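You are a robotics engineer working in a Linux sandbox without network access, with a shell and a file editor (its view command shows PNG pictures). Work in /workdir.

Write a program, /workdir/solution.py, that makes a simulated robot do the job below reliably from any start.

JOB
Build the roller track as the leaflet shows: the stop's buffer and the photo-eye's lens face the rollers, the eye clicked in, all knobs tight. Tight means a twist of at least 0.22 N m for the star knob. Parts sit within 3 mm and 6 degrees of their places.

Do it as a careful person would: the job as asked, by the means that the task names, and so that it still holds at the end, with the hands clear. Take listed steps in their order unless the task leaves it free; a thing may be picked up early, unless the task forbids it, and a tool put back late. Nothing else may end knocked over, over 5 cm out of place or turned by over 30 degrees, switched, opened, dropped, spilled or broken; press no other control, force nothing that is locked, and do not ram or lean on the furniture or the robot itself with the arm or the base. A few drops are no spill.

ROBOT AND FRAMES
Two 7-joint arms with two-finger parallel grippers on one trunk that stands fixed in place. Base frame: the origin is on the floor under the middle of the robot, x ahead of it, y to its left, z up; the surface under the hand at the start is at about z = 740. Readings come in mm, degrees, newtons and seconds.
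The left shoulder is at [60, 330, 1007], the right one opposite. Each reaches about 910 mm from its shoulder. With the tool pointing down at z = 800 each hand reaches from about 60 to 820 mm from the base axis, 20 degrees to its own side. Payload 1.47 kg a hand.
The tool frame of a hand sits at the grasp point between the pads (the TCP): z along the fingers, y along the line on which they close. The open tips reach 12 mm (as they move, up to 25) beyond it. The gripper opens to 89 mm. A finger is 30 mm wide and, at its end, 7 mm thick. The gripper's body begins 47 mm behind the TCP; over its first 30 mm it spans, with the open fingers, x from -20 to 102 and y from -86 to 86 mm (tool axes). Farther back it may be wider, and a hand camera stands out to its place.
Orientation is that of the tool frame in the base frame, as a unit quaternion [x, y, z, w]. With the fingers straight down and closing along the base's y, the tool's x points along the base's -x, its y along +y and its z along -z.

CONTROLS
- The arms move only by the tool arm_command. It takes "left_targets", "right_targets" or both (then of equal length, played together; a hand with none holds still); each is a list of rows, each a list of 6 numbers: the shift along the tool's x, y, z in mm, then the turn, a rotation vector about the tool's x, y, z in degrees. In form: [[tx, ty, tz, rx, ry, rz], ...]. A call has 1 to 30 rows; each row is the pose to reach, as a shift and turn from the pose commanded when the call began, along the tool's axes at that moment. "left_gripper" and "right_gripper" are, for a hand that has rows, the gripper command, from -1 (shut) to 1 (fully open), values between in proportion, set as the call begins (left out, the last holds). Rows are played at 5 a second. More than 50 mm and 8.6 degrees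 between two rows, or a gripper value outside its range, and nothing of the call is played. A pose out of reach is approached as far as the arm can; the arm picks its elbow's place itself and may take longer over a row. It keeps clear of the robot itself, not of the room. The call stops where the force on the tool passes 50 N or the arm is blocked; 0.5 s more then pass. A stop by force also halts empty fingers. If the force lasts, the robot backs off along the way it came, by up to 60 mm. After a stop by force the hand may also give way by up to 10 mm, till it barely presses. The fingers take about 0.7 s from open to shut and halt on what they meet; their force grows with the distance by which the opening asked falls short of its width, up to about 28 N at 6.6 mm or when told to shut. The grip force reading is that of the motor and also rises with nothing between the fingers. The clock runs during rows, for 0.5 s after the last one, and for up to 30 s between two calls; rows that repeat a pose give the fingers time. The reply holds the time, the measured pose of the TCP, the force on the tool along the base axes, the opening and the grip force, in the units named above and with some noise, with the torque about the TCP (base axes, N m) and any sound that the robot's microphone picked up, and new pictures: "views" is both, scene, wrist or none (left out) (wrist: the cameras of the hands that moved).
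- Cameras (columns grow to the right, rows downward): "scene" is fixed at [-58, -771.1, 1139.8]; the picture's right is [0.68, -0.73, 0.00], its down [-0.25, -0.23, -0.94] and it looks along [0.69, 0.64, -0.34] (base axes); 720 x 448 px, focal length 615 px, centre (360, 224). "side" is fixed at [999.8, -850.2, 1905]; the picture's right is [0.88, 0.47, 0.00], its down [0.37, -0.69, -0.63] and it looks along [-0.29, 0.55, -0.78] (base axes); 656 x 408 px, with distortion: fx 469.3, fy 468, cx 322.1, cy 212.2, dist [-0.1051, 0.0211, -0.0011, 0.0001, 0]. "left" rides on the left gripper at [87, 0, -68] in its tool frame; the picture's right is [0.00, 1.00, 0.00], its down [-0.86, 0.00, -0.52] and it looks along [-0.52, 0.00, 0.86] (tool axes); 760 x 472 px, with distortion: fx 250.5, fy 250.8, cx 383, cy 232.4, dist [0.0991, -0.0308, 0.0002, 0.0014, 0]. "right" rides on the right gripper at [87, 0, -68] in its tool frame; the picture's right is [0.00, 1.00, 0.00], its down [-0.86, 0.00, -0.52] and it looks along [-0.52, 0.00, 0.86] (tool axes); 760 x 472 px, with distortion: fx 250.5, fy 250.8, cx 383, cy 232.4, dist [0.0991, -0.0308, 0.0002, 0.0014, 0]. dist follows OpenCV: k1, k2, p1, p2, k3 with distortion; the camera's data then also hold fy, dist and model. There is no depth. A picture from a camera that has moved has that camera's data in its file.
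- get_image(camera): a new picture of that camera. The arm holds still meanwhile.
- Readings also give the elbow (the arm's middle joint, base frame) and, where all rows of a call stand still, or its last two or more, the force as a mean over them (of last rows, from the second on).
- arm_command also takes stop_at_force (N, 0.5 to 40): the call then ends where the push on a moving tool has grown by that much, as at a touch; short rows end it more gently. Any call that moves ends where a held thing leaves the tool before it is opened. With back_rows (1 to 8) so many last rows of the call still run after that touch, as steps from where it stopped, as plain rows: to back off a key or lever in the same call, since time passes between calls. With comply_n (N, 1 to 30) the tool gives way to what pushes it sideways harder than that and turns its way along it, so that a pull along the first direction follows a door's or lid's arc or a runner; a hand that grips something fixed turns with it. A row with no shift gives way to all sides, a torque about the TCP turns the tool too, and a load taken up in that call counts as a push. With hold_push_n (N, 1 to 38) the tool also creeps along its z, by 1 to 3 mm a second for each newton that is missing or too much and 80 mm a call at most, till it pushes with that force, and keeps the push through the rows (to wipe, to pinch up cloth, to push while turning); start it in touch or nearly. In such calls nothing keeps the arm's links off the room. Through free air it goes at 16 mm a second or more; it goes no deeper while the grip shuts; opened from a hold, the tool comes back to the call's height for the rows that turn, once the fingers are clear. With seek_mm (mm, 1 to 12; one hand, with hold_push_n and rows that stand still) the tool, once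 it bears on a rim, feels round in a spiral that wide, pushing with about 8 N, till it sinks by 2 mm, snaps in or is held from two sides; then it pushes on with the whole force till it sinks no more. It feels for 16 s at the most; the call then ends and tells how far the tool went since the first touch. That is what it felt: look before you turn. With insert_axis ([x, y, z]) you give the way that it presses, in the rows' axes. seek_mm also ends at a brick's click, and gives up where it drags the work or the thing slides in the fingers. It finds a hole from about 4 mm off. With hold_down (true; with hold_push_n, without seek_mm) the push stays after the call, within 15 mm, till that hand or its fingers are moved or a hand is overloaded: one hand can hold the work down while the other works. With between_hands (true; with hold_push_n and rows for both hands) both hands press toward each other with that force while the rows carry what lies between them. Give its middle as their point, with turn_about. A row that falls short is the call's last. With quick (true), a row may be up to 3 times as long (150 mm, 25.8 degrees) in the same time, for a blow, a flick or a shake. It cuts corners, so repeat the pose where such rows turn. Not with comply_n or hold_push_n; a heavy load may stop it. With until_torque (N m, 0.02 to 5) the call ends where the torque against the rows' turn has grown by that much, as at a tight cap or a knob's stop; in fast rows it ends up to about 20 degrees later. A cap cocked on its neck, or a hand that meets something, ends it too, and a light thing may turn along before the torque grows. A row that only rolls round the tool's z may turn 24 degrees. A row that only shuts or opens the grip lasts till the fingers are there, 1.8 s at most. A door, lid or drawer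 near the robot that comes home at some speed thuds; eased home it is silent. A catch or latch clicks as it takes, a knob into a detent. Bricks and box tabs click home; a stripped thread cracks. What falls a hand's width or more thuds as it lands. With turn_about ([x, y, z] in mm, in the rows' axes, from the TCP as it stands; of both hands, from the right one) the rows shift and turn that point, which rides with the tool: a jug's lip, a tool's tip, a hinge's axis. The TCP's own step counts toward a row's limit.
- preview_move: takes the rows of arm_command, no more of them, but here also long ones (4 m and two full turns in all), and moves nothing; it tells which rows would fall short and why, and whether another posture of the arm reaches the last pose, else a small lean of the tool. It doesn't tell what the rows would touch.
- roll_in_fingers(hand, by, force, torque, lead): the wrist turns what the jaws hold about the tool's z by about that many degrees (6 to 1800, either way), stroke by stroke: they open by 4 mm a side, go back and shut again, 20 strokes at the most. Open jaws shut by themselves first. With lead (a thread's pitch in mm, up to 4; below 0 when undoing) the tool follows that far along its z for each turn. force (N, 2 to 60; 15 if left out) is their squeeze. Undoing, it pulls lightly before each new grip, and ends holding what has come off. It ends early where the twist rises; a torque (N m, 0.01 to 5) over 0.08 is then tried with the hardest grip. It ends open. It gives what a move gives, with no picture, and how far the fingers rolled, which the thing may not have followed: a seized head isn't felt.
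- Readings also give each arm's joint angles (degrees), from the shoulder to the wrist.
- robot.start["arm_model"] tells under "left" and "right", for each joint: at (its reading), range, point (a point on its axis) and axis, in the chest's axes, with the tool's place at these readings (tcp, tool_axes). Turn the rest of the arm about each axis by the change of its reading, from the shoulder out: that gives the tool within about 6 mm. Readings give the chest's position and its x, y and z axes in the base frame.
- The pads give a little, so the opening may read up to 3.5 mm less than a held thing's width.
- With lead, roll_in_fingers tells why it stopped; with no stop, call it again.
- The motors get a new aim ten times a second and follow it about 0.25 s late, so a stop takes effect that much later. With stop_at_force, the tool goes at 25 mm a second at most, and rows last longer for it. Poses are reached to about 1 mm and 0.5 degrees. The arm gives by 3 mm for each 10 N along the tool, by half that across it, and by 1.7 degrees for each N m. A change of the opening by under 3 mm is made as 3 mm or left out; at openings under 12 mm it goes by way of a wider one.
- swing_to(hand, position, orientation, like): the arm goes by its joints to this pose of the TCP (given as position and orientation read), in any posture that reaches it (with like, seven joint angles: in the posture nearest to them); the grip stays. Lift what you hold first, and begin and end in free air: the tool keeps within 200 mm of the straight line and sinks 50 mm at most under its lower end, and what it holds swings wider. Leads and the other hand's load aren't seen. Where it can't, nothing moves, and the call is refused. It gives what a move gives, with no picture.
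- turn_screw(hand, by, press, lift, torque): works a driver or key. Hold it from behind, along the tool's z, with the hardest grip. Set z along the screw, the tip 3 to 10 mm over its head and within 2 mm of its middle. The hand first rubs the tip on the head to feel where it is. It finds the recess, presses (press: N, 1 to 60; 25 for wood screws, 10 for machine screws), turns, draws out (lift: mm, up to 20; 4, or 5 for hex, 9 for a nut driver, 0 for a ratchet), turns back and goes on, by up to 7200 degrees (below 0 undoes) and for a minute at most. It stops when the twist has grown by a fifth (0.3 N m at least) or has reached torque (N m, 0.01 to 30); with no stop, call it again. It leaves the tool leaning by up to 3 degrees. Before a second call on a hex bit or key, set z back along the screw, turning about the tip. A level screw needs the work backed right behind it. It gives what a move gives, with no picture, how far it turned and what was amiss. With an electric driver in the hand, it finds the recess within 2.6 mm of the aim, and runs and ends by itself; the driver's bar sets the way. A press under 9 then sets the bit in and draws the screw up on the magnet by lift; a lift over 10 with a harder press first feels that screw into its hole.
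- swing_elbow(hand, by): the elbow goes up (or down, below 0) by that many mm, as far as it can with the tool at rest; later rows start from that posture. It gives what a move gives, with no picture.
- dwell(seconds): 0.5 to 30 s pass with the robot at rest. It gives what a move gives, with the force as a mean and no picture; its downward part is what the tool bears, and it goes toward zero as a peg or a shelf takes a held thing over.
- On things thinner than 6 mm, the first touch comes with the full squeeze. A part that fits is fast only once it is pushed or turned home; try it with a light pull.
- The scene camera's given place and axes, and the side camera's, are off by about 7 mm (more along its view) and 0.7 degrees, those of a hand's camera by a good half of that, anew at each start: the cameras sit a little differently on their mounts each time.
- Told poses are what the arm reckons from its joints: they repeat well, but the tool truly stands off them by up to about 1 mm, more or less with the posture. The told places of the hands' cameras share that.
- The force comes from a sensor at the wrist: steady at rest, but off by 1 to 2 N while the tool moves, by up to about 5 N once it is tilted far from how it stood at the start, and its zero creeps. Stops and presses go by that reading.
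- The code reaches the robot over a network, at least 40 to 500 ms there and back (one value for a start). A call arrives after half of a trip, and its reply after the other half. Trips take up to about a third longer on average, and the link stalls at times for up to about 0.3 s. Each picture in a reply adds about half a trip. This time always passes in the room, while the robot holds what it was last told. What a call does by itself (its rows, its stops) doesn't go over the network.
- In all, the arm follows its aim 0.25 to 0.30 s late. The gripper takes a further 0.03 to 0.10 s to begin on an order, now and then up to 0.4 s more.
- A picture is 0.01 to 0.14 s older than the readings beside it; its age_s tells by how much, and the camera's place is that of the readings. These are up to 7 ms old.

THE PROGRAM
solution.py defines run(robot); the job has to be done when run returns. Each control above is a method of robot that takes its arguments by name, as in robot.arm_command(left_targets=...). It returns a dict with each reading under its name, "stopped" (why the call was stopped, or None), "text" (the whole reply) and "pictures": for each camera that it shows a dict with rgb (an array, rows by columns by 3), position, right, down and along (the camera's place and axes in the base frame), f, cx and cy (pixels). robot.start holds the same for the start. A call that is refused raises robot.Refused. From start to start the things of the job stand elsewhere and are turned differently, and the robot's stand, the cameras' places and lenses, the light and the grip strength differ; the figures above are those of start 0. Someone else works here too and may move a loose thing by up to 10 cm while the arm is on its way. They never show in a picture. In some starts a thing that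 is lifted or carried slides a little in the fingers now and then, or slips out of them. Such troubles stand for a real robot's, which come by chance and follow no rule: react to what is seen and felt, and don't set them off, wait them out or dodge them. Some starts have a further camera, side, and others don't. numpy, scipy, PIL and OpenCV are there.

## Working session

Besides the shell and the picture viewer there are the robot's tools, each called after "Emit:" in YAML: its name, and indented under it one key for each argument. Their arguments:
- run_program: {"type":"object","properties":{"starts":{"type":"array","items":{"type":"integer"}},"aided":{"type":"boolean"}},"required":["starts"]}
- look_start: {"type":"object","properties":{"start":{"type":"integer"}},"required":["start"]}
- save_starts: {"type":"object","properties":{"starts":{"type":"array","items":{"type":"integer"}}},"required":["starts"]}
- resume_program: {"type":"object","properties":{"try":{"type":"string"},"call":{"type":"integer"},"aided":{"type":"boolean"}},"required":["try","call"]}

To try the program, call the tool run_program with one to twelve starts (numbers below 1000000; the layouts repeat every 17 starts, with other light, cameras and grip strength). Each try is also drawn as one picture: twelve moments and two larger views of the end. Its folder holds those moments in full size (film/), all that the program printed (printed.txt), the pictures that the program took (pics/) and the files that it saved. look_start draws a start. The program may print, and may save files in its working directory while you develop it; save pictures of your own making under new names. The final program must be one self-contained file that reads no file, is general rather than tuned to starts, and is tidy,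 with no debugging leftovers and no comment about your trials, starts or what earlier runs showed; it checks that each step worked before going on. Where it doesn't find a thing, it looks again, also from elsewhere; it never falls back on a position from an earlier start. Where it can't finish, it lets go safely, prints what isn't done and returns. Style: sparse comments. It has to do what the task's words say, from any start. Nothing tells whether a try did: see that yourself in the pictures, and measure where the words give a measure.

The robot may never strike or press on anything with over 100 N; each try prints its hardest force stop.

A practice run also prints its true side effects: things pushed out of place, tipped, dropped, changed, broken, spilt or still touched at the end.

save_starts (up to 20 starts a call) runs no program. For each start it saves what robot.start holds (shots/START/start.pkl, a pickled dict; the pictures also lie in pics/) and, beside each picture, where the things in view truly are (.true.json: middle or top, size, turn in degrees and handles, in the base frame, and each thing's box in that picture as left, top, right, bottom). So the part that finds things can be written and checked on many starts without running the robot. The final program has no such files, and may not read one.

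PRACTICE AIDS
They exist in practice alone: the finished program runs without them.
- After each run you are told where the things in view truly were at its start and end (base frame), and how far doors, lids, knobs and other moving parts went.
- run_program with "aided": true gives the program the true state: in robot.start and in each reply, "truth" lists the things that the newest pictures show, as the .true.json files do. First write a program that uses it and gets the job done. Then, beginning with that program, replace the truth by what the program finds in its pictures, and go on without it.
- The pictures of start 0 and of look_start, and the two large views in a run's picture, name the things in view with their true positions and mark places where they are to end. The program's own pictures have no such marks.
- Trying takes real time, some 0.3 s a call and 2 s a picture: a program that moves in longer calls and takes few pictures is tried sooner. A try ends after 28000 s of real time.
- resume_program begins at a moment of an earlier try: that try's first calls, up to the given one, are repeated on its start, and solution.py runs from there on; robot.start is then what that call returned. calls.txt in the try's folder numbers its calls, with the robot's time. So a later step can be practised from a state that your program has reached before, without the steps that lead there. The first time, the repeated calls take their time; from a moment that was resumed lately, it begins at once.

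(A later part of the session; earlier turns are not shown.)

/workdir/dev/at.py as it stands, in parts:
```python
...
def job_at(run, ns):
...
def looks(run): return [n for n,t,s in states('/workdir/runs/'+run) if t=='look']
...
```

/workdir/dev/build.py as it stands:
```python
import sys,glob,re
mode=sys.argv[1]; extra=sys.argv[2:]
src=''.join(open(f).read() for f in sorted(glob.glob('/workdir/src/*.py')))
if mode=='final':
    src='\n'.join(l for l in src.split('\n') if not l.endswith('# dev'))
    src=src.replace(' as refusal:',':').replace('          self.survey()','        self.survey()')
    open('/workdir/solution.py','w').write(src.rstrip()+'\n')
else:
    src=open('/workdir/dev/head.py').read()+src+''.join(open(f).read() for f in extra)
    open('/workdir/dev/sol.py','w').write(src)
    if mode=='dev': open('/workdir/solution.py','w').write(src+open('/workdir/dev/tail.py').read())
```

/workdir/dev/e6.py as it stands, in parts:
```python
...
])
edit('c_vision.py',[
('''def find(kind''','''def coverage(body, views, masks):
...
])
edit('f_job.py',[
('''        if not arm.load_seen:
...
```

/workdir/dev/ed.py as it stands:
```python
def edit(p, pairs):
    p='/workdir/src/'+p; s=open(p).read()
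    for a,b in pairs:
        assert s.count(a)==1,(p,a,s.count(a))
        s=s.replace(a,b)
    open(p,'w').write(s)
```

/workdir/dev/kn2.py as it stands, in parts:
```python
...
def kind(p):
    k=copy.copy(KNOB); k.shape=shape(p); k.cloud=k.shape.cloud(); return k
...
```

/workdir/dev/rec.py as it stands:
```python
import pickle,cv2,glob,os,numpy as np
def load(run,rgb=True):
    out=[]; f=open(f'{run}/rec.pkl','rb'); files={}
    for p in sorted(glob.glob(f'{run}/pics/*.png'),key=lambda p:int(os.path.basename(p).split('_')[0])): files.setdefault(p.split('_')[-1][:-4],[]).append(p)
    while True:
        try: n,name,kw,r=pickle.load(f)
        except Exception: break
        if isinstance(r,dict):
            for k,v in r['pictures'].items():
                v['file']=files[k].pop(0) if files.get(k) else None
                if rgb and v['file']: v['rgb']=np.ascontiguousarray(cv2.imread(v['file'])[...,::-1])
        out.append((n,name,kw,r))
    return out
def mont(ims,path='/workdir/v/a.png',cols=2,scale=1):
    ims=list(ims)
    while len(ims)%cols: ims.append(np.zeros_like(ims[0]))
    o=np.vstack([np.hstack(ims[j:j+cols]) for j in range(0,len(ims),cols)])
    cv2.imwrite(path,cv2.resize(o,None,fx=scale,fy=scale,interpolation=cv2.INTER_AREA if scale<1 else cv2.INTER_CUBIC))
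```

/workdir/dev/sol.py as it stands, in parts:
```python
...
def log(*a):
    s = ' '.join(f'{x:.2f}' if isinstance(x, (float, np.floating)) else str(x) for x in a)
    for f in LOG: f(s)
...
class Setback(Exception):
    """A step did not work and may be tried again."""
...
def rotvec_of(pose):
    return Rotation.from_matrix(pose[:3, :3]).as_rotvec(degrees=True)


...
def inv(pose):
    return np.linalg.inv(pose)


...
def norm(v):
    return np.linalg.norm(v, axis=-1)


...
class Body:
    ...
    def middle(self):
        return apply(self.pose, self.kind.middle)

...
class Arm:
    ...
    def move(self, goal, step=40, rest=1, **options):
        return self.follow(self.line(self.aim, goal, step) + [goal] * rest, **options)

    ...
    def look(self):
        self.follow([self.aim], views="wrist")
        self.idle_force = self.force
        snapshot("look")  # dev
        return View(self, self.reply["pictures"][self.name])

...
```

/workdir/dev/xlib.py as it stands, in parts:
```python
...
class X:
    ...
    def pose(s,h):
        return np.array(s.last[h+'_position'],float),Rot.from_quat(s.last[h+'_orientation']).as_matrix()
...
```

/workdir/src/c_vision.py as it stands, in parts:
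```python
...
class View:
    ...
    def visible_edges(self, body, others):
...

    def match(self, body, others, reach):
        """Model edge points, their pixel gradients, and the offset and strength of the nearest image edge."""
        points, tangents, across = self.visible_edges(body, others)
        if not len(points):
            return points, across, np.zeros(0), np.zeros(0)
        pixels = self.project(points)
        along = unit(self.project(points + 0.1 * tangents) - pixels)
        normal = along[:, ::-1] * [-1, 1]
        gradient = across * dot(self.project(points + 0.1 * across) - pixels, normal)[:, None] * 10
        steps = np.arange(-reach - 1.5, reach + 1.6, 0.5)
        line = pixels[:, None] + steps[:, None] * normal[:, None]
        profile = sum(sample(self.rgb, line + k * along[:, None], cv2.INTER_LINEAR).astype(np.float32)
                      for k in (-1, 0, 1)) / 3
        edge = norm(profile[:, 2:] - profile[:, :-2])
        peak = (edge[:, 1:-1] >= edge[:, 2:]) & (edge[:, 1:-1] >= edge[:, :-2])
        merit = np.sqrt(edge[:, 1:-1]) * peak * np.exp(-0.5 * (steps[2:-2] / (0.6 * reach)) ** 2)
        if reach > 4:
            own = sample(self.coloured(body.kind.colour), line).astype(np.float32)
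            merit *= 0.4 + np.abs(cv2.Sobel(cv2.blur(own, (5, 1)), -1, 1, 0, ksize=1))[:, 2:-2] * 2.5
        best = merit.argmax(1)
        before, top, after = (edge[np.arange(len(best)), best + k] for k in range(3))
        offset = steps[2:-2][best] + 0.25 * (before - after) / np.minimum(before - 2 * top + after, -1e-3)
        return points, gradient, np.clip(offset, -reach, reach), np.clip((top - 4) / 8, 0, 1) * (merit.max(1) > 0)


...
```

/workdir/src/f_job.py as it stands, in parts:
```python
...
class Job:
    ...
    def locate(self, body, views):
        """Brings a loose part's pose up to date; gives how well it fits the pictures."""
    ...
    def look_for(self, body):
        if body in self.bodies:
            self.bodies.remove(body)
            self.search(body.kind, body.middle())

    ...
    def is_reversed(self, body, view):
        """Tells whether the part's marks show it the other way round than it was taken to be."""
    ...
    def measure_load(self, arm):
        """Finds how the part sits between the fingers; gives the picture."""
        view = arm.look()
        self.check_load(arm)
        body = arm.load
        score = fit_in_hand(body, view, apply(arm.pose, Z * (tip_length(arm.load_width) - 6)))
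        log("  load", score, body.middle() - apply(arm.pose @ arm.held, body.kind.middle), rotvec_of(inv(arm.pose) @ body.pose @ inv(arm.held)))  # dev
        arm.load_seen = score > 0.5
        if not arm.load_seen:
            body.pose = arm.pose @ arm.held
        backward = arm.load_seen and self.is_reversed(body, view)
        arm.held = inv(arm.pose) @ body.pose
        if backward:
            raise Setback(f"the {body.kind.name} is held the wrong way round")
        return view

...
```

View /workdir/v/a.png

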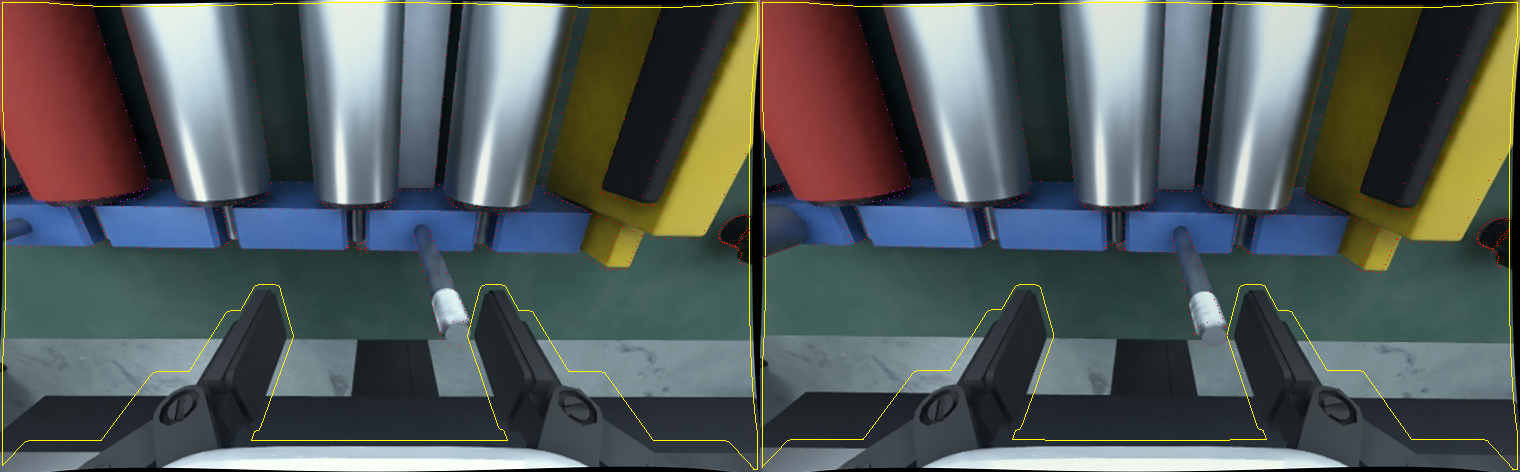

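```bash
cd /workdir/dev; cp -r ../src ../src_017; python3 - <<'E'
from ed import edit
edit('c_vision.py',[('''    def match(self, body, others, reach):
''','''    def is_screened(self, body, others):
        return 2 * len(self.visible_edges(body, others)[0]) < len(self.visible_edges(body, [])[0])

    def match(self, body, others, reach):
''')])
edit('f_job.py',[('''        view = arm.look()
        score = self.locate(body, [view])
        if score > 0.45:
            self.is_reversed(body, view)
        tool = body.pose @ move.source @ grasp
        log("  seen", kind.name, score, (tool - planned)[:3, 3], rotvec_of(tool @ inv(planned)))  # dev
        if score < 0.3 or norm((tool - planned)[:3, 3]) > 12 or norm(rotvec_of(inv(planned) @ tool)) > 10:
            self.move = None
            if score < 0.3:
                self.look_for(body)
            raise Setback(f"the {kind.name} was not where it had been")
''','''        view, lost = arm.look(), False
        score = -1  # dev
        if not view.is_screened(body, self.bodies):
            score = self.locate(body, [view])
            lost = score < 0.3
            if score > 0.45:
                self.is_reversed(body, view)
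        tool = body.pose @ move.source @ grasp
        log("  seen", kind.name, score, (tool - planned)[:3, 3], rotvec_of(tool @ inv(planned)))  # dev
        if lost or norm((tool - planned)[:3, 3]) > 12 or norm(rotvec_of(inv(planned) @ tool)) > 10:
            self.move = None
            if lost:
                self.look_for(body)
            raise Setback(f"the {kind.name} was not where it had been")
''')])
E
python3 build.py lib
cat > t16.py <<'E'
from at import *
import sys,re,glob,os
# how often would a hover picture count as screened in ordinary runs?
for run in sorted(glob.glob('/workdir/runs/01[45]_*')):
    name=os.path.basename(run); L=set(looks(name)); seen=[]
    for l in open(run+'/log.txt'):
        m=re.match(r'\[(\d+) \d+\]   seen (.*?) (\d\.\d\d) ',l)
        if m and int(m[1]) in L: seen.append((int(m[1]),m[2],float(m[3])))
    res=[]
    for (n,k,s),(j,a,v) in zip(seen,job_at(name,[x[0] for x in seen])):
        b=min([b for b in j.bodies if b.kind.name==k and b.seat is None],key=lambda b:norm(b.middle()-a.pose[:3,3]))
        res.append((round(len(v.visible_edges(b,j.bodies)[0])/max(len(v.visible_edges(b,[])[0]),1),2),n,k,s))
    print(name,sorted(res)[:3])
E
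python3 t16.py
```

```text
014_start119 [(0.83, 36, 'steel roller', 0.72), (0.83, 68, 'steel roller', 0.82), (0.83, 100, 'steel roller', 0.76)]
014_start121 [(0.85, 53, 'steel roller', 0.8), (0.86, 69, 'steel roller', 0.81), (0.86, 101, 'steel roller', 0.8)]
014_start122 [(0.81, 100, 'steel roller', 0.83), (0.82, 36, 'steel roller', 0.77), (0.83, 52, 'steel roller', 0.76)]
014_start124 [(0.84, 101, 'steel roller', 0.9), (0.85, 85, 'rubber roller', 0.88), (0.86, 36, 'steel roller', 0.77)]
014_start129 [(0.82, 52, 'steel roller', 0.77), (0.83, 68, 'steel roller', 0.77), (0.85, 36, 'steel roller', 0.74)]
014_start132 [(0.84, 36, 'steel roller', 0.78), (0.85, 101, 'steel roller', 0.68), (0.86, 69, 'steel roller', 0.67)]
014_start133 [(0.78, 84, 'rubber roller', 0.83), (0.82, 100, 'steel roller', 0.79), (0.84, 36, 'steel roller', 0.79)]
014_start134 [(0.82, 100, 'steel roller', 0.7), (0.83, 52, 'steel roller', 0.69), (0.85, 68, 'steel roller', 0.71)]
015_start120 [(0.85, 36, 'steel roller', 0.72), (0.85, 53, 'steel roller', 0.63), (0.85, 101, 'steel roller', 0.68)]
015_start123 [(0.84, 44, 'steel roller', 0.83), (0.84, 93, 'rubber roller', 0.79), (0.87, 60, 'steel roller', 0.76)]
015_start125 [(0.61, 281, 'spacer', 0.8), (0.84, 53, 'steel roller', 0.71), (0.84, 71, 'steel roller', 0.7)]
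015_start126 [(0.84, 84, 'rubber roller', 0.89), (0.85, 36, 'steel roller', 0.75), (0.85, 68, 'steel roller', 0.84)]
015_start128 [(0.86, 101, 'steel roller', 0.75), (0.88, 36, 'steel roller', 0.69), (0.9, 53, 'steel roller', 0.7)]
015_start130 [(0.84, 100, 'steel roller', 0.84), (0.85, 52, 'steel roller', 0.76), (0.85, 68, 'steel roller', 0.81)]
015_start131 [(0.83, 70, 'steel roller', 0.76), (0.84, 36, 'steel roller', 0.81), (0.85, 118, 'steel roller', 0.75)]
015_start135 [(0.82, 36, 'steel roller', 0.79), (0.82, 55, 'steel roller', 0.83), (0.85, 103, 'rubber roller', 0.89)]
```

```bash
cd /workdir && python3 dev/build.py dev && grep -c "MISCHIEF\|_no_tighten" solution.py
```

```text
0
```

Emit:
run_program:
  starts: [153,154,155,156,157,158,159,160]

```text
start 153: the program ran to its end; ended at 1148 s after 550 calls; force stops 0; side effects: none; picture: runs/018_start153/film.png
truly, at the start (base frame, mm): track frame middle [562.0, 77.0, 802.0], turned -91.0 degrees; steel roller middle [599.0, 388.0, 770.0], turned 8.0 degrees; rubber roller middle [799.0, 453.0, 759.0], turned -150.0 degrees; steel roller middle [480.0, 372.0, 770.0], turned 8.0 degrees; steel roller middle [658.0, 396.0, 770.0], turned 8.0 degrees; steel roller middle [539.0, 380.0, 770.0], turned 8.0 degrees; end stop middle [340.0, -146.0, 773.0], turned 178.0 degrees; guide rail middle [570.0, -495.0, 749.0], turned -3.0 degrees; spacer middle [508.0, -150.0, 756.0], turned -97.0 degrees; spacer middle [396.0, -112.0, 756.0], turned -71.0 degrees; guide rail middle [617.0, -232.0, 749.0], turned 180.0 degrees; spacer middle [589.0, -436.0, 756.0], turned 98.0 degrees; spacer middle [655.0, -326.0, 756.0], turned 77.0 degrees; photo-eye middle [689.0, -164.0, 750.0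], turned -47.0 degrees; star knob middle [561.0, -134.0, 755.0], turned 72.0 degrees; star knob middle [597.0, -304.0, 755.0], turned 97.0 degrees
truly, at the end (base frame, mm): track frame middle [563.0, 77.0, 802.0], turned -91.0 degrees; steel roller middle [538.0, 37.0, 793.0], turned 89.0 degrees; rubber roller middle [540.0, 157.0, 793.0], turned -90.0 degrees; steel roller middle [541.0, 217.0, 793.0], turned 89.0 degrees; steel roller middle [538.0, -22.0, 793.0], turned 89.0 degrees; steel roller middle [541.0, 97.0, 793.0], turned 89.0 degrees; end stop middle [537.0, -72.0, 799.0], turned -91.0 degrees; guide rail middle [450.0, 98.0, 843.0], turned 89.0 degrees; spacer middle [449.0, 9.0, 818.0], turned -156.0 degrees; spacer middle [630.0, 186.0, 818.0], turned -71.0 degrees; guide rail middle [630.0, 97.0, 843.0], turned -91.0 degrees; spacer middle [450.0, 189.0, 818.0], turned 112.0 degrees; spacer middle [629.0, 6.0, 818.0], turned 76.0 degrees; photo-eye middle [666.0, -42.0, 813.0], turned -90.0 degrees; star knob middle [630.0, 186.0, 867.0], turned 108.0 degrees; star knob middle [448.0, 8.0, 867.0], turned 116.0 degrees
14 the star knob was not where it had been

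start 154: the program ran to its end; ended at 1162 s after 560 calls; force stops 0; side effects: none; picture: runs/018_start154/film.png
truly, at the start (base frame, mm): track frame middle [564.0, 64.0, 802.0], turned -87.0 degrees; steel roller middle [550.0, 411.0, 770.0], turned -11.0 degrees; rubber roller middle [748.0, 419.0, 762.0], turned -68.0 degrees; steel roller middle [432.0, 434.0, 770.0], turned -11.0 degrees; steel roller middle [609.0, 400.0, 770.0], turned -11.0 degrees; steel roller middle [491.0, 423.0, 770.0], turned -11.0 degrees; end stop middle [385.0, 101.0, 773.0], turned 9.0 degrees; guide rail middle [500.0, -164.0, 749.0], turned 3.0 degrees; spacer middle [685.0, -315.0, 756.0], turned 62.0 degrees; spacer middle [696.0, -200.0, 756.0], turned -4.0 degrees; guide rail middle [519.0, -251.0, 749.0], turned 13.0 degrees; spacer middle [343.0, -243.0, 756.0], turned 59.0 degrees; spacer middle [428.0, -408.0, 756.0], turned 118.0 degrees; photo-eye middle [422.0, -336.0, 750.0], turned 7.0 degrees; star knob middle [426.0, -468.0, 755.0], turned 91.0 degrees; star knob middle [624.0, -359.0, 755.0], turned 81.0 degrees
truly, at the end (base frame, mm): track frame middle [564.0, 63.0, 802.0], turned -87.0 degrees; steel roller middle [541.0, 82.0, 793.0], turned -87.0 degrees; rubber roller middle [537.0, 143.0, 793.0], turned -87.0 degrees; steel roller middle [545.0, -37.0, 793.0], turned -87.0 degrees; steel roller middle [534.0, 202.0, 793.0], turned -87.0 degrees; steel roller middle [543.0, 22.0, 793.0], turned -87.0 degrees; end stop middle [547.0, -87.0, 799.0], turned -87.0 degrees; guide rail middle [630.0, 86.0, 843.0], turned 93.0 degrees; spacer middle [633.0, -3.0, 818.0], turned 50.0 degrees; spacer middle [626.0, 176.0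, 818.0], turned 28.0 degrees; guide rail middle [450.0, 78.0, 843.0], turned 93.0 degrees; spacer middle [445.0, 168.0, 818.0], turned 47.0 degrees; spacer middle [454.0, -12.0, 818.0], turned -164.0 degrees; photo-eye middle [674.0, -50.0, 813.0], turned -87.0 degrees; star knob middle [454.0, -12.0, 867.0], turned 115.0 degrees; star knob middle [445.0, 168.0, 867.0], turned 107.0 degrees

start 155: the program ran to its end; ended at 997 s after 520 calls; force stops 0; side effects: none; picture: runs/018_start155/film.png
truly, at the start (base frame, mm): track frame middle [509.0, -55.0, 802.0], turned -87.0 degrees; steel roller middle [591.0, 312.0, 770.0], turned -4.0 degrees; rubber roller middle [808.0, 249.0, 762.0], turned -93.0 degrees; steel roller middle [397.0, 322.0, 759.0], turned 179.0 degrees; steel roller middle [651.0, 309.0, 770.0], turned -4.0 degrees; steel roller middle [532.0, 316.0, 770.0], turned -4.0 degrees; end stop middle [341.0, 22.0, 773.0], turned 178.0 degrees; guide rail middle [506.0, -288.0, 749.0], turned 1.0 degrees; spacer middle [742.0, -524.0, 756.0], turned 49.0 degrees; spacer middle [338.0, -219.0, 756.0], turned 75.0 degrees; guide rail middle [502.0, -356.0, 749.0], turned 4.0 degrees; spacer middle [719.0, -371.0, 756.0], turned 160.0 degrees; spacer middle [642.0, -486.0, 756.0], turned -7.0 degrees; photo-eye middle [665.0, -571.0, 750.0], turned 83.0 degrees; star knob middle [428.0, -467.0, 755.0], turned 14.0 degrees; star knob middle [791.0, -361.0, 755.0], turned 166.0 degrees
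truly, at the end (base frame, mm): track frame middle [509.0, -55.0, 802.0], turned -87.0 degrees; steel roller middle [484.0, -36.0, 793.0], turned -87.0 degrees; rubber roller middle [487.0, -96.0, 793.0], turned -87.0 degrees; steel roller middle [479.0, 84.0, 793.0], turned -87.0 degrees; steel roller middle [491.0, -156.0, 793.0], turned -87.0 degrees; steel roller middle [481.0, 24.0, 793.0], turned -87.0 degrees; end stop middle [563.0, -538.0, 773.0], turned 45.0 degrees; guide rail middle [506.0, -288.0, 749.0], turned 1.0 degrees; spacer middle [742.0, -524.0, 756.0], turned 49.0 degrees; spacer middle [338.0, -219.0, 756.0], turned 75.0 degrees; guide rail middle [502.0, -356.0, 749.0], turned 4.0 degrees; spacer middle [719.0, -371.0, 756.0], turned 160.0 degrees; spacer middle [642.0, -486.0, 756.0], turned -7.0 degrees; photo-eye middle [665.0, -571.0, 750.0], turned 83.0 degrees; star knob middle [428.0, -467.0, 755.0], turned 14.0 degrees; star knob middle [791.0, -361.0, 755.0], turned 166.0 degrees
5 the end stop does not go in
5 the place is not free
5 the end stop does not go in
5 the place is not free
5 the place is not free
5 the end stop does not go in
5 the place is not free
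5 the place is not free
5 the place is not free
5 the place is not free
Stopped, as the place is not free. Not done: end stop, photo-eye, spacer, spacer, spacer, spacer, guide rail, guide rail, star knob, star knob, star knob, star knob

start 156: the program ran to its end; ended at 1307 s after 637 calls; force stops 0; side effects: none; picture: runs/018_start156/film.png
truly, at the start (base frame, mm): track frame middle [694.0, 10.0, 802.0], turned -91.0 degrees; steel roller middle [625.0, 325.0, 770.0], turned 0.0 degrees; rubber roller middle [814.0, 358.0, 759.0], turned 172.0 degrees; steel roller middle [505.0, 325.0, 770.0], turned 0.0 degrees; steel roller middle [685.0, 325.0, 770.0], turned 0.0 degrees; steel roller middle [565.0, 325.0, 770.0], turned 0.0 degrees; end stop middle [536.0, 77.0, 773.0], turned 0.0 degrees; guide rail middle [624.0, -239.0, 749.0], turned 1.0 degrees; spacer middle [518.0, -73.0, 756.0], turned 108.0 degrees; spacer middle [817.0, -229.0, 756.0], turned 24.0 degrees; guide rail middle [696.0, -316.0, 749.0], turned 2.0 degrees; spacer middle [634.0, -477.0, 756.0], turned -115.0 degrees; spacer middle [519.0, -461.0, 756.0], turned 41.0 degrees; photo-eye middle [501.0, -339.0, 750.0], turned 66.0 degrees; star knob middle [440.0, -119.0, 755.0], turned 43.0 degrees; star knob middle [811.0, -425.0, 755.0], turned -21.0 degrees
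truly, at the end (base frame, mm): track frame middle [694.0, 10.0, 802.0], turned -91.0 degrees; steel roller middle [671.0, 31.0, 793.0], turned 89.0 degrees; rubber roller middle [671.0, 91.0, 793.0], turned 89.0 degrees; steel roller middle [668.0, -89.0, 793.0], turned 89.0 degrees; steel roller middle [673.0, 150.0, 793.0], turned 89.0 degrees; steel roller middle [670.0, -29.0, 793.0], turned 89.0 degrees; end stop middle [668.0, -138.0, 799.0], turned -91.0 degrees; guide rail middle [581.0, 33.0, 843.0], turned 89.0 degrees; spacer middle [582.0, 122.0, 818.0], turned 107.0 degrees; spacer middle [762.0, 120.0, 818.0], turned 55.0 degrees; guide rail middle [761.0, 30.0, 843.0], turned 89.0 degrees; spacer middle [759.0, -61.0, 818.0], turned -87.0 degrees; spacer middle [580.0, -58.0, 818.0], turned 70.0 degrees; photo-eye middle [796.0, -109.0, 813.0], turned -91.0 degrees; star knob middle [762.0, 119.0, 867.0], turned 42.0 degrees; star knob middle [579.0, -58.0, 867.0], turned -21.0 degrees
6 the photo-eye was not where it had been

start 157: the program ran to its end; ended at 1253 s after 638 calls; force stops 0; side effects: none; picture: runs/018_start157/film.png
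truly, at the start (base frame, mm): track frame middle [634.0, 138.0, 802.0], turned -95.0 degrees; steel roller middle [563.0, 492.0, 770.0], turned -1.0 degrees; rubber roller middle [683.0, 489.0, 770.0], turned -1.0 degrees; steel roller middle [443.0, 495.0, 770.0], turned -1.0 degrees; steel roller middle [386.0, 507.0, 759.0], turned 175.0 degrees; steel roller middle [503.0, 493.0, 770.0], turned -1.0 degrees; end stop middle [431.0, 164.0, 773.0], turned -11.0 degrees; guide rail middle [570.0, -99.0, 749.0], turned 3.0 degrees; spacer middle [412.0, -26.0, 756.0], turned -72.0 degrees; spacer middle [560.0, -374.0, 756.0], turned -170.0 degrees; guide rail middle [524.0, -190.0, 749.0], turned -7.0 degrees; spacer middle [759.0, -77.0, 756.0], turned 59.0 degrees; spacer middle [552.0, -332.0, 756.0], turned -134.0 degrees; photo-eye middle [719.0, -160.0, 750.0], turned -132.0 degrees; star knob middle [625.0, -277.0, 755.0], turned -4.0 degrees; star knob middle [442.0, -315.0, 755.0], turned 66.0 degrees
truly, at the end (base frame, mm): track frame middle [634.0, 138.0, 802.0], turned -95.0 degrees; steel roller middle [603.0, 39.0, 793.0], turned -95.0 degrees; rubber roller middle [617.0, 219.0, 793.0], turned -95.0 degrees; steel roller middle [613.0, 159.0, 793.0], turned -95.0 degrees; steel roller middle [622.0, 279.0, 793.0], turned 86.0 degrees; steel roller middle [608.0, 100.0, 793.0], turned -94.0 degrees; end stop middle [599.0, -9.0, 799.0], turned -94.0 degrees; guide rail middle [702.0, 152.0, 843.0], turned -95.0 degrees; spacer middle [710.0, 243.0, 818.0], turned -77.0 degrees; spacer middle [531.0, 257.0, 818.0], turned -9.0 degrees; guide rail middle [523.0, 167.0, 843.0], turned 86.0 degrees; spacer middle [695.0, 63.0, 818.0], turned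 85.0 degrees; spacer middle [516.0, 77.0, 818.0], turned -93.0 degrees; photo-eye middle [729.0, 12.0, 813.0], turned -94.0 degrees; star knob middle [530.0, 256.0, 867.0], turned 44.0 degrees; star knob middle [516.0, 77.0, 867.0], turned 82.0 degrees
4 the steel roller was not where it had been
12 the guide rail was not where it had been
15 the star knob is not held as it should be

start 158: the program ran to its end; ended at 1272 s after 565 calls; force stops 0; side effects: none; picture: runs/018_start158/film.png
truly, at the start (base frame, mm): track frame middle [592.0, 84.0, 802.0], turned -92.0 degrees; steel roller middle [644.0, 388.0, 770.0], turned 6.0 degrees; rubber roller middle [763.0, 400.0, 770.0], turned 6.0 degrees; steel roller middle [524.0, 376.0, 770.0], turned 6.0 degrees; steel roller middle [703.0, 394.0, 770.0], turned 6.0 degrees; steel roller middle [584.0, 382.0, 770.0], turned 6.0 degrees; end stop middle [413.0, 47.0, 773.0], turned 5.0 degrees; guide rail middle [533.0, -202.0, 749.0], turned 177.0 degrees; spacer middle [449.0, -256.0, 756.0], turned -109.0 degrees; spacer middle [719.0, -201.0, 756.0], turned -116.0 degrees; guide rail middle [615.0, -264.0, 749.0], turned 0.0 degrees; spacer middle [463.0, -407.0, 756.0], turned 140.0 degrees; spacer middle [699.0, -127.0, 756.0], turned 97.0 degrees; photo-eye middle [751.0, -388.0, 750.0], turned -74.0 degrees; star knob middle [531.0, -318.0, 755.0], turned -153.0 degrees; star knob middle [500.0, -144.0, 755.0], turned 15.0 degrees
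truly, at the end (base frame, mm): track frame middle [592.0, 84.0, 802.0], turned -92.0 degrees; steel roller middle [569.0, 105.0, 793.0], turned -92.0 degrees; rubber roller middle [572.0, 165.0, 793.0], turned 88.0 degrees; steel roller middle [566.0, -15.0, 793.0], turned 88.0 degrees; steel roller middle [574.0, 225.0, 793.0], turned 88.0 degrees; steel roller middle [568.0, 45.0, 793.0], turned 88.0 degrees; end stop middle [563.0, -64.0, 799.0], turned -92.0 degrees; guide rail middle [659.0, 102.0, 843.0], turned 88.0 degrees; spacer middle [477.0, 19.0, 818.0], turned -125.0 degrees; spacer middle [663.0, 192.0, 818.0], turned -89.0 degrees; guide rail middle [480.0, 109.0, 843.0], turned 88.0 degrees; spacer middle [482.0, 199.0, 818.0], turned 153.0 degrees; spacer middle [656.0, 12.0, 818.0], turned 35.0 degrees; photo-eye middle [692.0, -38.0, 813.0], turned -92.0 degrees; star knob middle [656.0, 12.0, 867.0], turned -148.0 degrees; star knob middle [663.0, 192.0, 867.0], turned 37.0 degrees

start 159: the program ran to its end; ended at 1263 s after 569 calls; force stops 0; side effects: none; picture: runs/018_start159/film.png
truly, at the start (base frame, mm): track frame middle [621.0, 12.0, 802.0], turned -94.0 degrees; steel roller middle [591.0, 338.0, 770.0], turned -15.0 degrees; rubber roller middle [706.0, 306.0, 770.0], turned -15.0 degrees; steel roller middle [475.0, 370.0, 770.0], turned -15.0 degrees; steel roller middle [648.0, 322.0, 770.0], turned -15.0 degrees; steel roller middle [533.0, 354.0, 770.0], turned -15.0 degrees; end stop middle [409.0, -71.0, 773.0], turned -4.0 degrees; guide rail middle [566.0, -246.0, 749.0], turned 5.0 degrees; spacer middle [743.0, -400.0, 756.0], turned -146.0 degrees; spacer middle [659.0, -195.0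, 756.0], turned -175.0 degrees; guide rail middle [567.0, -321.0, 749.0], turned -6.0 degrees; spacer middle [439.0, -437.0, 756.0], turned -178.0 degrees; spacer middle [397.0, -275.0, 756.0], turned -75.0 degrees; photo-eye middle [847.0, -272.0, 750.0], turned -74.0 degrees; star knob middle [691.0, -486.0, 755.0], turned -139.0 degrees; star knob middle [558.0, -414.0, 755.0], turned 133.0 degrees
truly, at the end (base frame, mm): track frame middle [621.0, 12.0, 802.0], turned -93.0 degrees; steel roller middle [600.0, 33.0, 793.0], turned -93.0 degrees; rubber roller middle [602.0, 94.0, 793.0], turned -93.0 degrees; steel roller middle [592.0, -86.0, 793.0], turned -93.0 degrees; steel roller middle [607.0, 153.0, 793.0], turned -93.0 degrees; steel roller middle [596.0, -26.0, 793.0], turned -94.0 degrees; end stop middle [589.0, -135.0, 799.0], turned -93.0 degrees; guide rail middle [689.0, 29.0, 843.0], turned 87.0 degrees; spacer middle [694.0, 119.0, 818.0], turned -165.0 degrees; spacer middle [504.0, -50.0, 818.0], turned 92.0 degrees; guide rail middle [510.0, 40.0, 843.0], turned 87.0 degrees; spacer middle [684.0, -61.0, 818.0], turned -122.0 degrees; spacer middle [515.0, 129.0, 818.0], turned -93.0 degrees; photo-eye middle [718.0, -112.0, 813.0], turned -93.0 degrees; star knob middle [514.0, 129.0, 867.0], turned -104.0 degrees; star knob middle [683.0, -62.0, 867.0], turned 153.0 degrees
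6 the photo-eye is held the wrong way round
13 the star knob was not where it had been

start 160: the program ran to its end; ended at 1198 s after 570 calls; force stops 0; side effects: none; picture: runs/018_start160/film.png
truly, at the start (base frame, mm): track frame middle [625.0, -22.0, 802.0], turned -88.0 degrees; steel roller middle [562.0, 337.0, 770.0], turned 5.0 degrees; rubber roller middle [681.0, 346.0, 770.0], turned 5.0 degrees; steel roller middle [442.0, 327.0, 770.0], turned 5.0 degrees; steel roller middle [772.0, 344.0, 759.0], turned -5.0 degrees; steel roller middle [502.0, 332.0, 770.0], turned 5.0 degrees; end stop middle [434.0, 74.0, 773.0], turned 10.0 degrees; guide rail middle [557.0, -257.0, 749.0], turned 0.0 degrees; spacer middle [408.0, -397.0, 756.0], turned -73.0 degrees; spacer middle [558.0, -397.0, 756.0], turned 45.0 degrees; guide rail middle [570.0, -299.0, 749.0], turned 0.0 degrees; spacer middle [590.0, -558.0, 756.0], turned -54.0 degrees; spacer middle [759.0, -295.0, 756.0], turned -127.0 degrees; photo-eye middle [835.0, -204.0, 750.0], turned -68.0 degrees; star knob middle [466.0, -390.0, 755.0], turned 115.0 degrees; star knob middle [458.0, -461.0, 755.0], turned -143.0 degrees
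truly, at the end (base frame, mm): track frame middle [625.0, -22.0, 802.0], turned -88.0 degrees; steel roller middle [606.0, -122.0, 793.0], turned 92.0 degrees; rubber roller middle [599.0, 58.0, 793.0], turned 92.0 degrees; steel roller middle [598.0, 118.0, 793.0], turned 92.0 degrees; steel roller middle [603.0, -63.0, 793.0], turned -88.0 degrees; steel roller middle [601.0, -2.0, 793.0], turned 92.0 degrees; end stop middle [606.0, -171.0, 799.0], turned -88.0 degrees; guide rail middle [691.0, 1.0, 843.0], turned 92.0 degrees; spacer middle [695.0, -90.0, 818.0], turned -56.0 degrees; spacer middle [509.0, 85.0, 818.0], turned 152.0 degrees; guide rail middle [512.0, -4.0, 843.0], turned 92.0 degrees; spacer middle [514.0, -95.0, 818.0], turned -21.0 degrees; spacer middle [688.0, 91.0, 818.0], turned -80.0 degrees; photo-eye middle [733.0, -136.0, 813.0], turned -88.0 degrees; star knob middle [514.0, -95.0, 867.0], turned 141.0 degrees; star knob middle [508.0, 85.0, 867.0], turned -106.0 degrees
8 the spacer is no longer between the fingers
```

```bash
cd /workdir; grep -v " ? " runs/018_start155/log.txt | grep -v route | head -40 | sed 's/  */ /g' | cut -c1-170; grep "  frame " runs/018_start155/log.txt | head -12 | sed 's/  */ /g'; echo; grep -h "\] frame" runs/01[2-8]_*/log.txt | awk '{print $4}' | sort | uniq -c | tr '\n' ' '
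```

```text
[33 69] calibrated [-2.13 1.5 -2.24 0.32 0.18 0.27 4.52 5.22 1.62 -0.15 -0.07 0.35] [0.28 0.17 0.14]
[33 69] frame 0.70 [483.66 -16.01 740. ] 93.04
[33 69] support end stop [1.06 0. ] [-0. 0. 0.]
[33 69] support photo-eye [0. 0. 0. 0.] [ 0. -0. 0.]
[33 69] have track frame [460.89 -17.22 805.9 ] 93.04
[33 69] have leaflet [792.62 -99.8 873.02] 5.24
[33 69] have roller rack [591.93 312.72 758.41] 176.41
[33 69] have rubber roller [807.8 248.98 762.75] 87.02
[33 69] have steel roller [651.76 308.84 770.67] 176.40
[33 69] have steel roller [397.69 322.68 759.38] 179.56
[33 69] have steel roller [532.04 316.38 770.2 ] 176.48
[33 69] have steel roller [591.79 312.6 770.58] 176.44
[33 69] have end stop [340.64 22.04 773.02] 177.83
[33 69] have guide rail [ 502.91 -355.97 749.11] 4.17
[33 69] have guide rail [ 506.54 -287.84 749.12] 0.68
[33 69] have photo-eye [ 666.04 -571.21 750.02] -95.03
[33 69] have star knob [ 654.16 -422.58 754.8 ] 0.00
[33 69] have star knob [ 379.14 -551.67 754.8 ] -0.00
[33 69] have star knob [ 429.57 -466.58 754.8 ] -0.00
[33 69] have star knob [ 792.94 -360.74 754.8 ] -0.00
[33 69] have spacer [ 743.04 -524.64 756.01] 0.00
[33 69] have spacer [ 642.85 -486.86 756.06] 0.00
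[33 69] have spacer [ 720.19 -371.46 756.13] 0.00
[33 69] have spacer [ 338.8 -219.15 756. ] -0.00
[33 69] move steel roller [100. 0. 53.3] left cost 7.83 from [397.69 322.68 759.38] to [478.35 83.85 793.3 ] lean 8.00
[36 106] seen steel roller 0.73 [-0.47 -0.42 0.06] [ 0.01 -0. -0.27]
[39 111] close 0.71 [ 0.1 0.01 -0.01] [ 0. -0. -0.19]
[40 113] gripped 37.60 [ 0.37 -0.02 -0.2 ] [0.24 0.3 0.32]
[41 114] elbow left [-40. -4. 42. 156. -12. 28. 104.]
[44 120] load 0.68 [-0.21 -0.11 -0.16] [ 0.01 -0.19 -0.1 ]
[44 120] frame 0.74 [0.28 0.42 0.02] [0. 0. 0.06]
[46 123] load 0.80 [ 0.04 -0.03 0.07] [ 0.02 -0.04 -0.17]
[46 123] frame 0.66 [-0.59 0.02 0.01] [-0. 0. -0.02]
[47 124] above [ 0.61 -0.05 30.04] [-0.08 0.09 -0.17]
[48 128] stop left stopped in row 13 (left hand): the force on the tool changed by as much as was asked; the commanded pose now l [477. 83.8 806.6] [ 0. 0. -1.4]
[48 128] lowered (0, 0, 0) left 1.24 of 24 [ 0.19 -0.42 1.24] [ 0. 0. -1.4] [-0.03 -0.01 0.02]
[51 131] frame 0.69 [ 0.09 -0.05 0.05] [-0. 0. -0.]
[51 131] verify steel roller 0.82 [ 0.8 0.31 -0.03] [-0.04 0. -0.19]
[51 131] move steel roller [40. 0. 53.3] left cost 11.65 from [532.04 316.38 770.2 ] to [481.13 23.7 793.3 ] lean 17.96
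[53 136] seen steel roller 0.75 [-0.3 -0.26 0.01] [-0. 0. -0.2]
[44 120] frame 0.74 [0.28 0.42 0.02] [0. 0. 0.06]
[46 123] frame 0.66 [-0.59 0.02 0.01] [-0. 0. -0.02]
[51 131] frame 0.69 [ 0.09 -0.05 0.05] [-0. 0. -0.]
[60 150] frame 0.64 [ 0.11 -0.19 -0.04] [ 0. -0. -0.07]
[62 152] frame 0.63 [-0.55 0.19 0.01] [0. 0. 0.05]
[67 160] frame 0.64 [ 0.02 0.11 -0.02] [ 0. 0. -0.01]
[76 178] frame 0.63 [ 0.46 -0.2 -0.05] [ 0. -0. -0.02]
[78 180] frame 0.59 [-0.08 -0.04 -0.02] [0. 0. 0.02]
[83 189] frame 0.63 [-0.12 0.08 -0.04] [ 0. -0. -0.02]
[92 209] frame 0.60 [ 0.19 0.11 -0.04] [ 0. -0. 0.02]
[94 212] frame 0.58 [-0.11 0.09 -0.03] [ 0. -0. -0.02]
[99 220] frame 0.61 [-0.14 -0.05 -0.03] [ 0. -0. 0.02]

      1 0.70       1 0.75       1 0.77       2 0.78       7 0.79       7 0.80       7 0.81       5 0.82      10 0.83       5 0.84       1 0.85       1 0.86       3 again 
```

View /workdir/runs/018_start155/film.png

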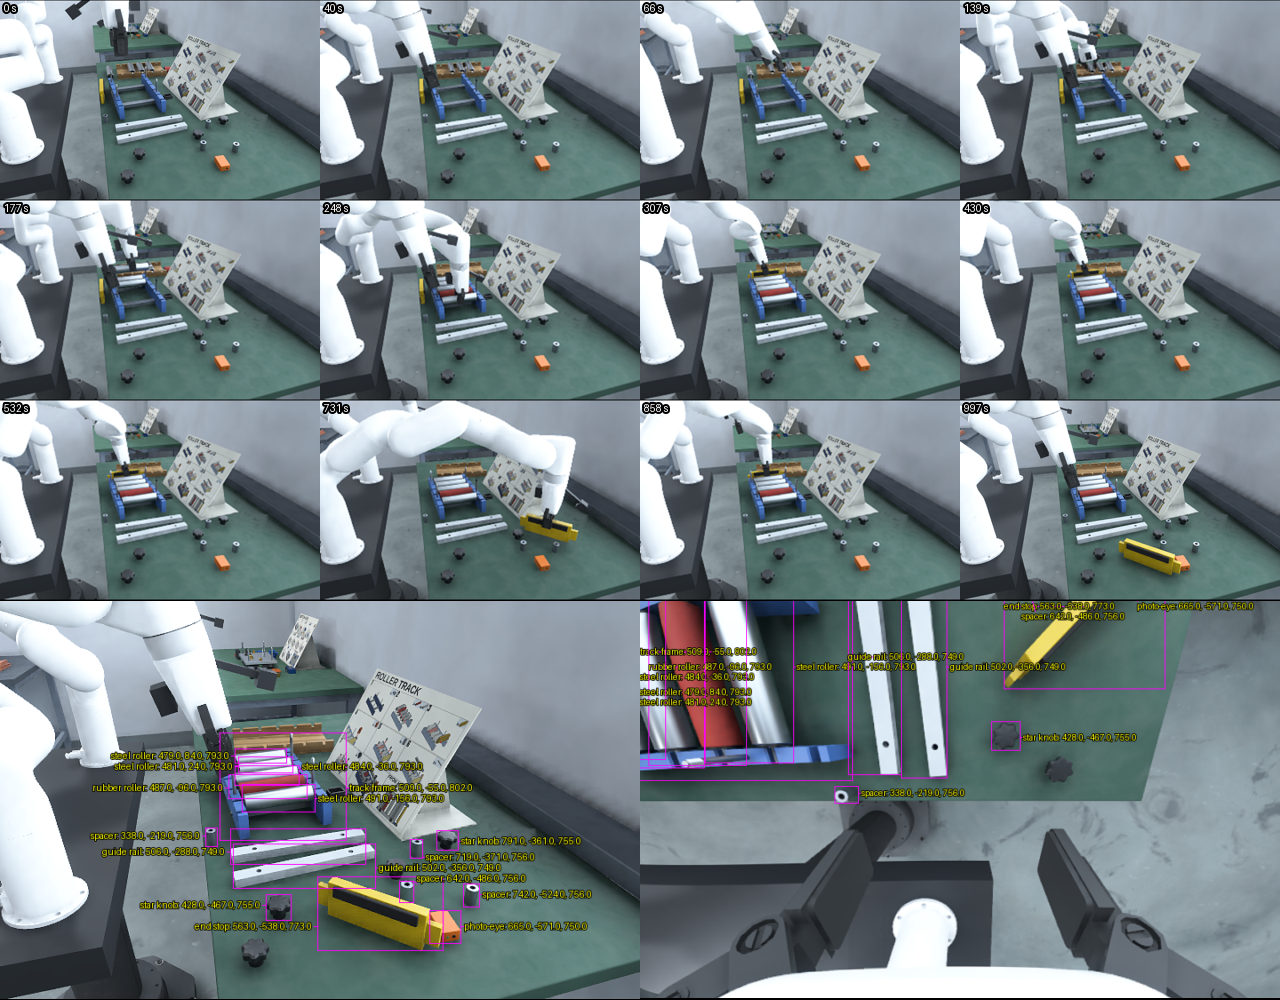

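```bash
cd /workdir/dev; cat surv.py; sed -n 1,40p off.py
```

```text
from off import *
import sys,time,json
def survey_views(run,last):
    R=load(run,rgb=False)
    class Rb: start=R[0][3]
    j=Job(Rb); V=[]
    for n,name,kw,r in R[1:last+1]:
        if not isinstance(r,dict): continue
        for a in j.arms:
            if a.name+'_position' in r: a.read(r)
        for cam,p in r['pictures'].items():
            if cam in('left','right'):
                p['rgb']=np.ascontiguousarray(cv2.imread(p['file'])[...,::-1]); V.append(View([a for a in j.arms if a.name==cam][0],p)); p['rgb']=None
    return j,V
def truth(k):
    T={}
    for f in glob.glob(f'/workdir/shots/{k}/pics/*.true.json'):
        d=json.load(open(f)); d=d if isinstance(d,list) else d.get('things',d)
        for t in d: T[(t['name'],tuple(np.round(t['centre'],0)))]=t
    return list(T.values())
if __name__=='__main__':
  import re
  for name in sys.argv[1:]:
    run='/workdir/runs/'+name; t0=time.time()
    m=os.path.exists(run+'/log.txt') and re.search(r'\[(\d+) \d+\] have',open(run+'/log.txt').read())
    j,views=survey_views(run,int(m[1]) if m else 999)
    sc=[]; LOG[:]=[lambda s: sc.append(s) if 'support' in s or s.startswith('frame') else None]
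    j.find_frame(views); x,y=j.frame.pose[:2,3]
    j.bodies += find(LEAFLET, views, j.bodies, None, 1, (np.array([x + 100, y - 400]), np.array([x + 600, y + 400])))
    j.bodies += find(RACK, views, j.bodies, None, 1); j.find_parts(views); j.find_parts(views)
    for b in j.bodies:
        if b.kind in PARTS:
            b.oriented = b.oriented or orient(b, views, j.bodies)
            b.sc=refit(b, nearest_views(views, b.middle()) or views, j.bodies, resting_slack(b.kind))
    k=int(name.split('start')[1])%17; T=truth(k); errs=[]
    for b in j.bodies:
        c=[t for t in T if t['name']==b.kind.name]
        if b.kind in PARTS and c:
            e=min(norm(np.array(t['centre'])[:2]-b.middle()[:2]) for t in c)
            if e>4 or b.sc<.55: errs.append(f'{b.kind.name} {e:.0f} sc {b.sc:.2f}')
    print(name,k,len(views),'views %.0fs'%(time.time()-t0),sc[0][:10],'missing',[kk.name for kk in PARTS+(RACK,LEAFLET) if j.missing(kk)],errs,[s[9:] for s in sc if 'support' in s],[b.oriented for b in j.bodies if b.kind.marks],flush=True)
    pickle.dump(([(b.kind.name,b.pose) for b in j.bodies],j.bench),open(f'/workdir/dev/surv/{name}.pkl','wb'))
    print('   bench', j.bench[:,:2].min(0), j.bench[:,:2].max(0), 'least inside', min(cv2.pointPolygonTest(cv2.convexHull(np.float32(j.bench[:,:2])), tuple(map(float,p[:2])), True) for b in j.bodies if b.kind in PARTS for p in apply(b.pose,b.kind.cloud)))
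from rec import *
import sol
from sol import *
cv2.setNumThreads(1)
def views_of(run,toldcam=False):
    R=load(run)
    class Rb: start=R[0][3]
    arms={n:Arm(Rb,n) for n in('left','right')}; V=[]
    for n,name,kw,r in R[1:]:
        if not isinstance(r,dict): continue
        if 'left_position' in r:
            for a in arms.values(): a.read(r)
        for cam,p in r['pictures'].items():
            if cam in arms:
                v=View(arms[cam],p); v.n=n; V.append(v)
                if toldcam: v.told[:3,3]=p['position']; v.place()
    return arms,V,R[0][3].get('truth')
def draw(v,bodies,z=1,others=None,mask=True):
    im=cv2.resize(v.rgb[...,::-1],None,fx=z,fy=z,interpolation=cv2.INTER_CUBIC)
    if mask:
        c,_=cv2.findContours(cv2.resize(v.open,None,fx=z,fy=z,interpolation=0),cv2.RETR_LIST,cv2.CHAIN_APPROX_NONE); cv2.drawContours(im,c,-1,(0,255,255),1)
    for b in bodies:
        P=v.visible_edges(b,bodies if others is None else others)[0]
        for x,y in (v.project(P)+.5)*z-.5: im[int(round(y)):int(round(y))+1+(z>1),int(round(x)):int(round(x))+1+(z>1)]=(255,0,255) if 'rubber' in getattr(b.kind,'name','') or 'eye' in getattr(b.kind,'name','') else (0,0,255)
    return im
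```

```bash
cd /workdir; grep -n "SETBACK" runs/018_start155/log.txt | cut -c1-80; n=$(grep "SETBACK" runs/018_start155/log.txt | head -1 | sed 's/\[\([0-9]*\).*/\1/'); dev/lv 018_start155 $n $((n+30)); echo ...; dev/lv 018_start155 478 520 | head -60
```

```text
569:[222 456] SETBACK the end stop does not go in
577:[229 469] SETBACK the place is not free
706:[342 681] SETBACK the end stop does not go in
780:[349 694] SETBACK the place is not free
920:[356 705] SETBACK the place is not free
1050:[469 918] SETBACK the end stop does not go in
1124:[476 930] SETBACK the place is not free
1132:[483 940] SETBACK the place is not free
1140:[490 950] SETBACK the place is not free
1148:[497 959] SETBACK the place is not free
222 SETBACK the end stop does not go in
226 load 0.91 [-0.04 -0.06 0.11] [-0.03 -0.02 0.14]
228 put down [ 3.92 1.04 59.82] [-0.9 -0.3 -1.1]
229 load 0.88 [-0.01 0.04 0.27] [-0.01 -0.14 -0.08]
229 SETBACK the place is not free
233 load 0.89 [-0.03 0.43 -4.38] [-0.09 -0.3 0.12]
235 put down [ 0.79 -0.64 -1.06] [ 0.2 -0.2 0.2]
237 move end stop [152. 0. 25.7] right cost 8.71 from [ 565.92 -540.61 773. ] to [475.52 136.64 765.7 ] lean 8.00
239 seen end stop 0.93 [-0.01 0.19 0. ] [ 0. 0. -0.09]
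242 close 0.91 [-0.15 0.1 0.01] [ 0. 0. -0.05]
243 gripped 24.10 [ 0.17 0.35 -0.01] [-0.17 -0.24 0.2 ]
246 load 0.88 [-0.13 -0.09 0.06] [-0.11 -0.28 -0.08]
248 load 0.89 [0.11 0.15 0.03] [-0.12 -0.03 0.03]
250 lowered (0, 0, 0) left -6.92 of 36 [-0.14 -0.16 -6.92] [-0.4 -0.2 -1.8] [ 0.03 -0.08 -0.01]
251 load 0.89 [-0.1 -0.18 0.03] [-0.03 -0.03 -0.09]
...
480 load 0.88 [-0.09 -0.09 0.49] [-0.05 -0.25 0.02]
482 put down [ 2.03 0.9 53.63] [ 0.5 -0.2 0.1]
483 load 0.88 [ 0.05 -0.04 0.32] [-0.1 -2.04 0.09]
483 SETBACK the place is not free
487 load 0.86 [-0.15 -0.03 0.36] [-0.16 -0.21 -0.09]
489 put down [ 2.81 1.17 59.19] [-0.7 0.1 0.2]
490 load 0.87 [-0.17 -0.04 0.37] [-0.12 -0.14 -0. ]
490 SETBACK the place is not free
494 load 0.90 [-0.18 -0.1 0.32] [-0.1 -0.12 0.04]
496 put down [ 3.3 0.44 54.29] [ 0.6 0.2 -0.7]
497 load 0.86 [ 0.91 0.17 -0.29] [-0.05 0.37 0.07]
497 SETBACK the place is not free
501 load 0.84 [ 0.1 -0.03 -0.23] [-0.01 0.1 -0.03]
503 put down [ 3.17 1. 59.56] [-1. -0.4 1.6]
504 load 0.84 [-0.01 0.01 -0.19] [-0.01 0.02 0.01]
508 load 0.87 [-0.15 -0.19 -0.15] [-0.07 -0.07 0.04]
510 put down [ 3.14 1.06 53.02] [ 0.4 -0.1 -1.1]
511 load 0.87 [ 0.24 0.1 -0.2 ] [ 0. 0.13 -0. ]
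515 load 0.87 [-0.31 0.54 -0.18] [ 0.05 -0.42 0.01]
517 put down [-0.13 -0.4 0.94] [-0.4 0.3 -1.7]
520 end cpu 60.24 rss 274
```

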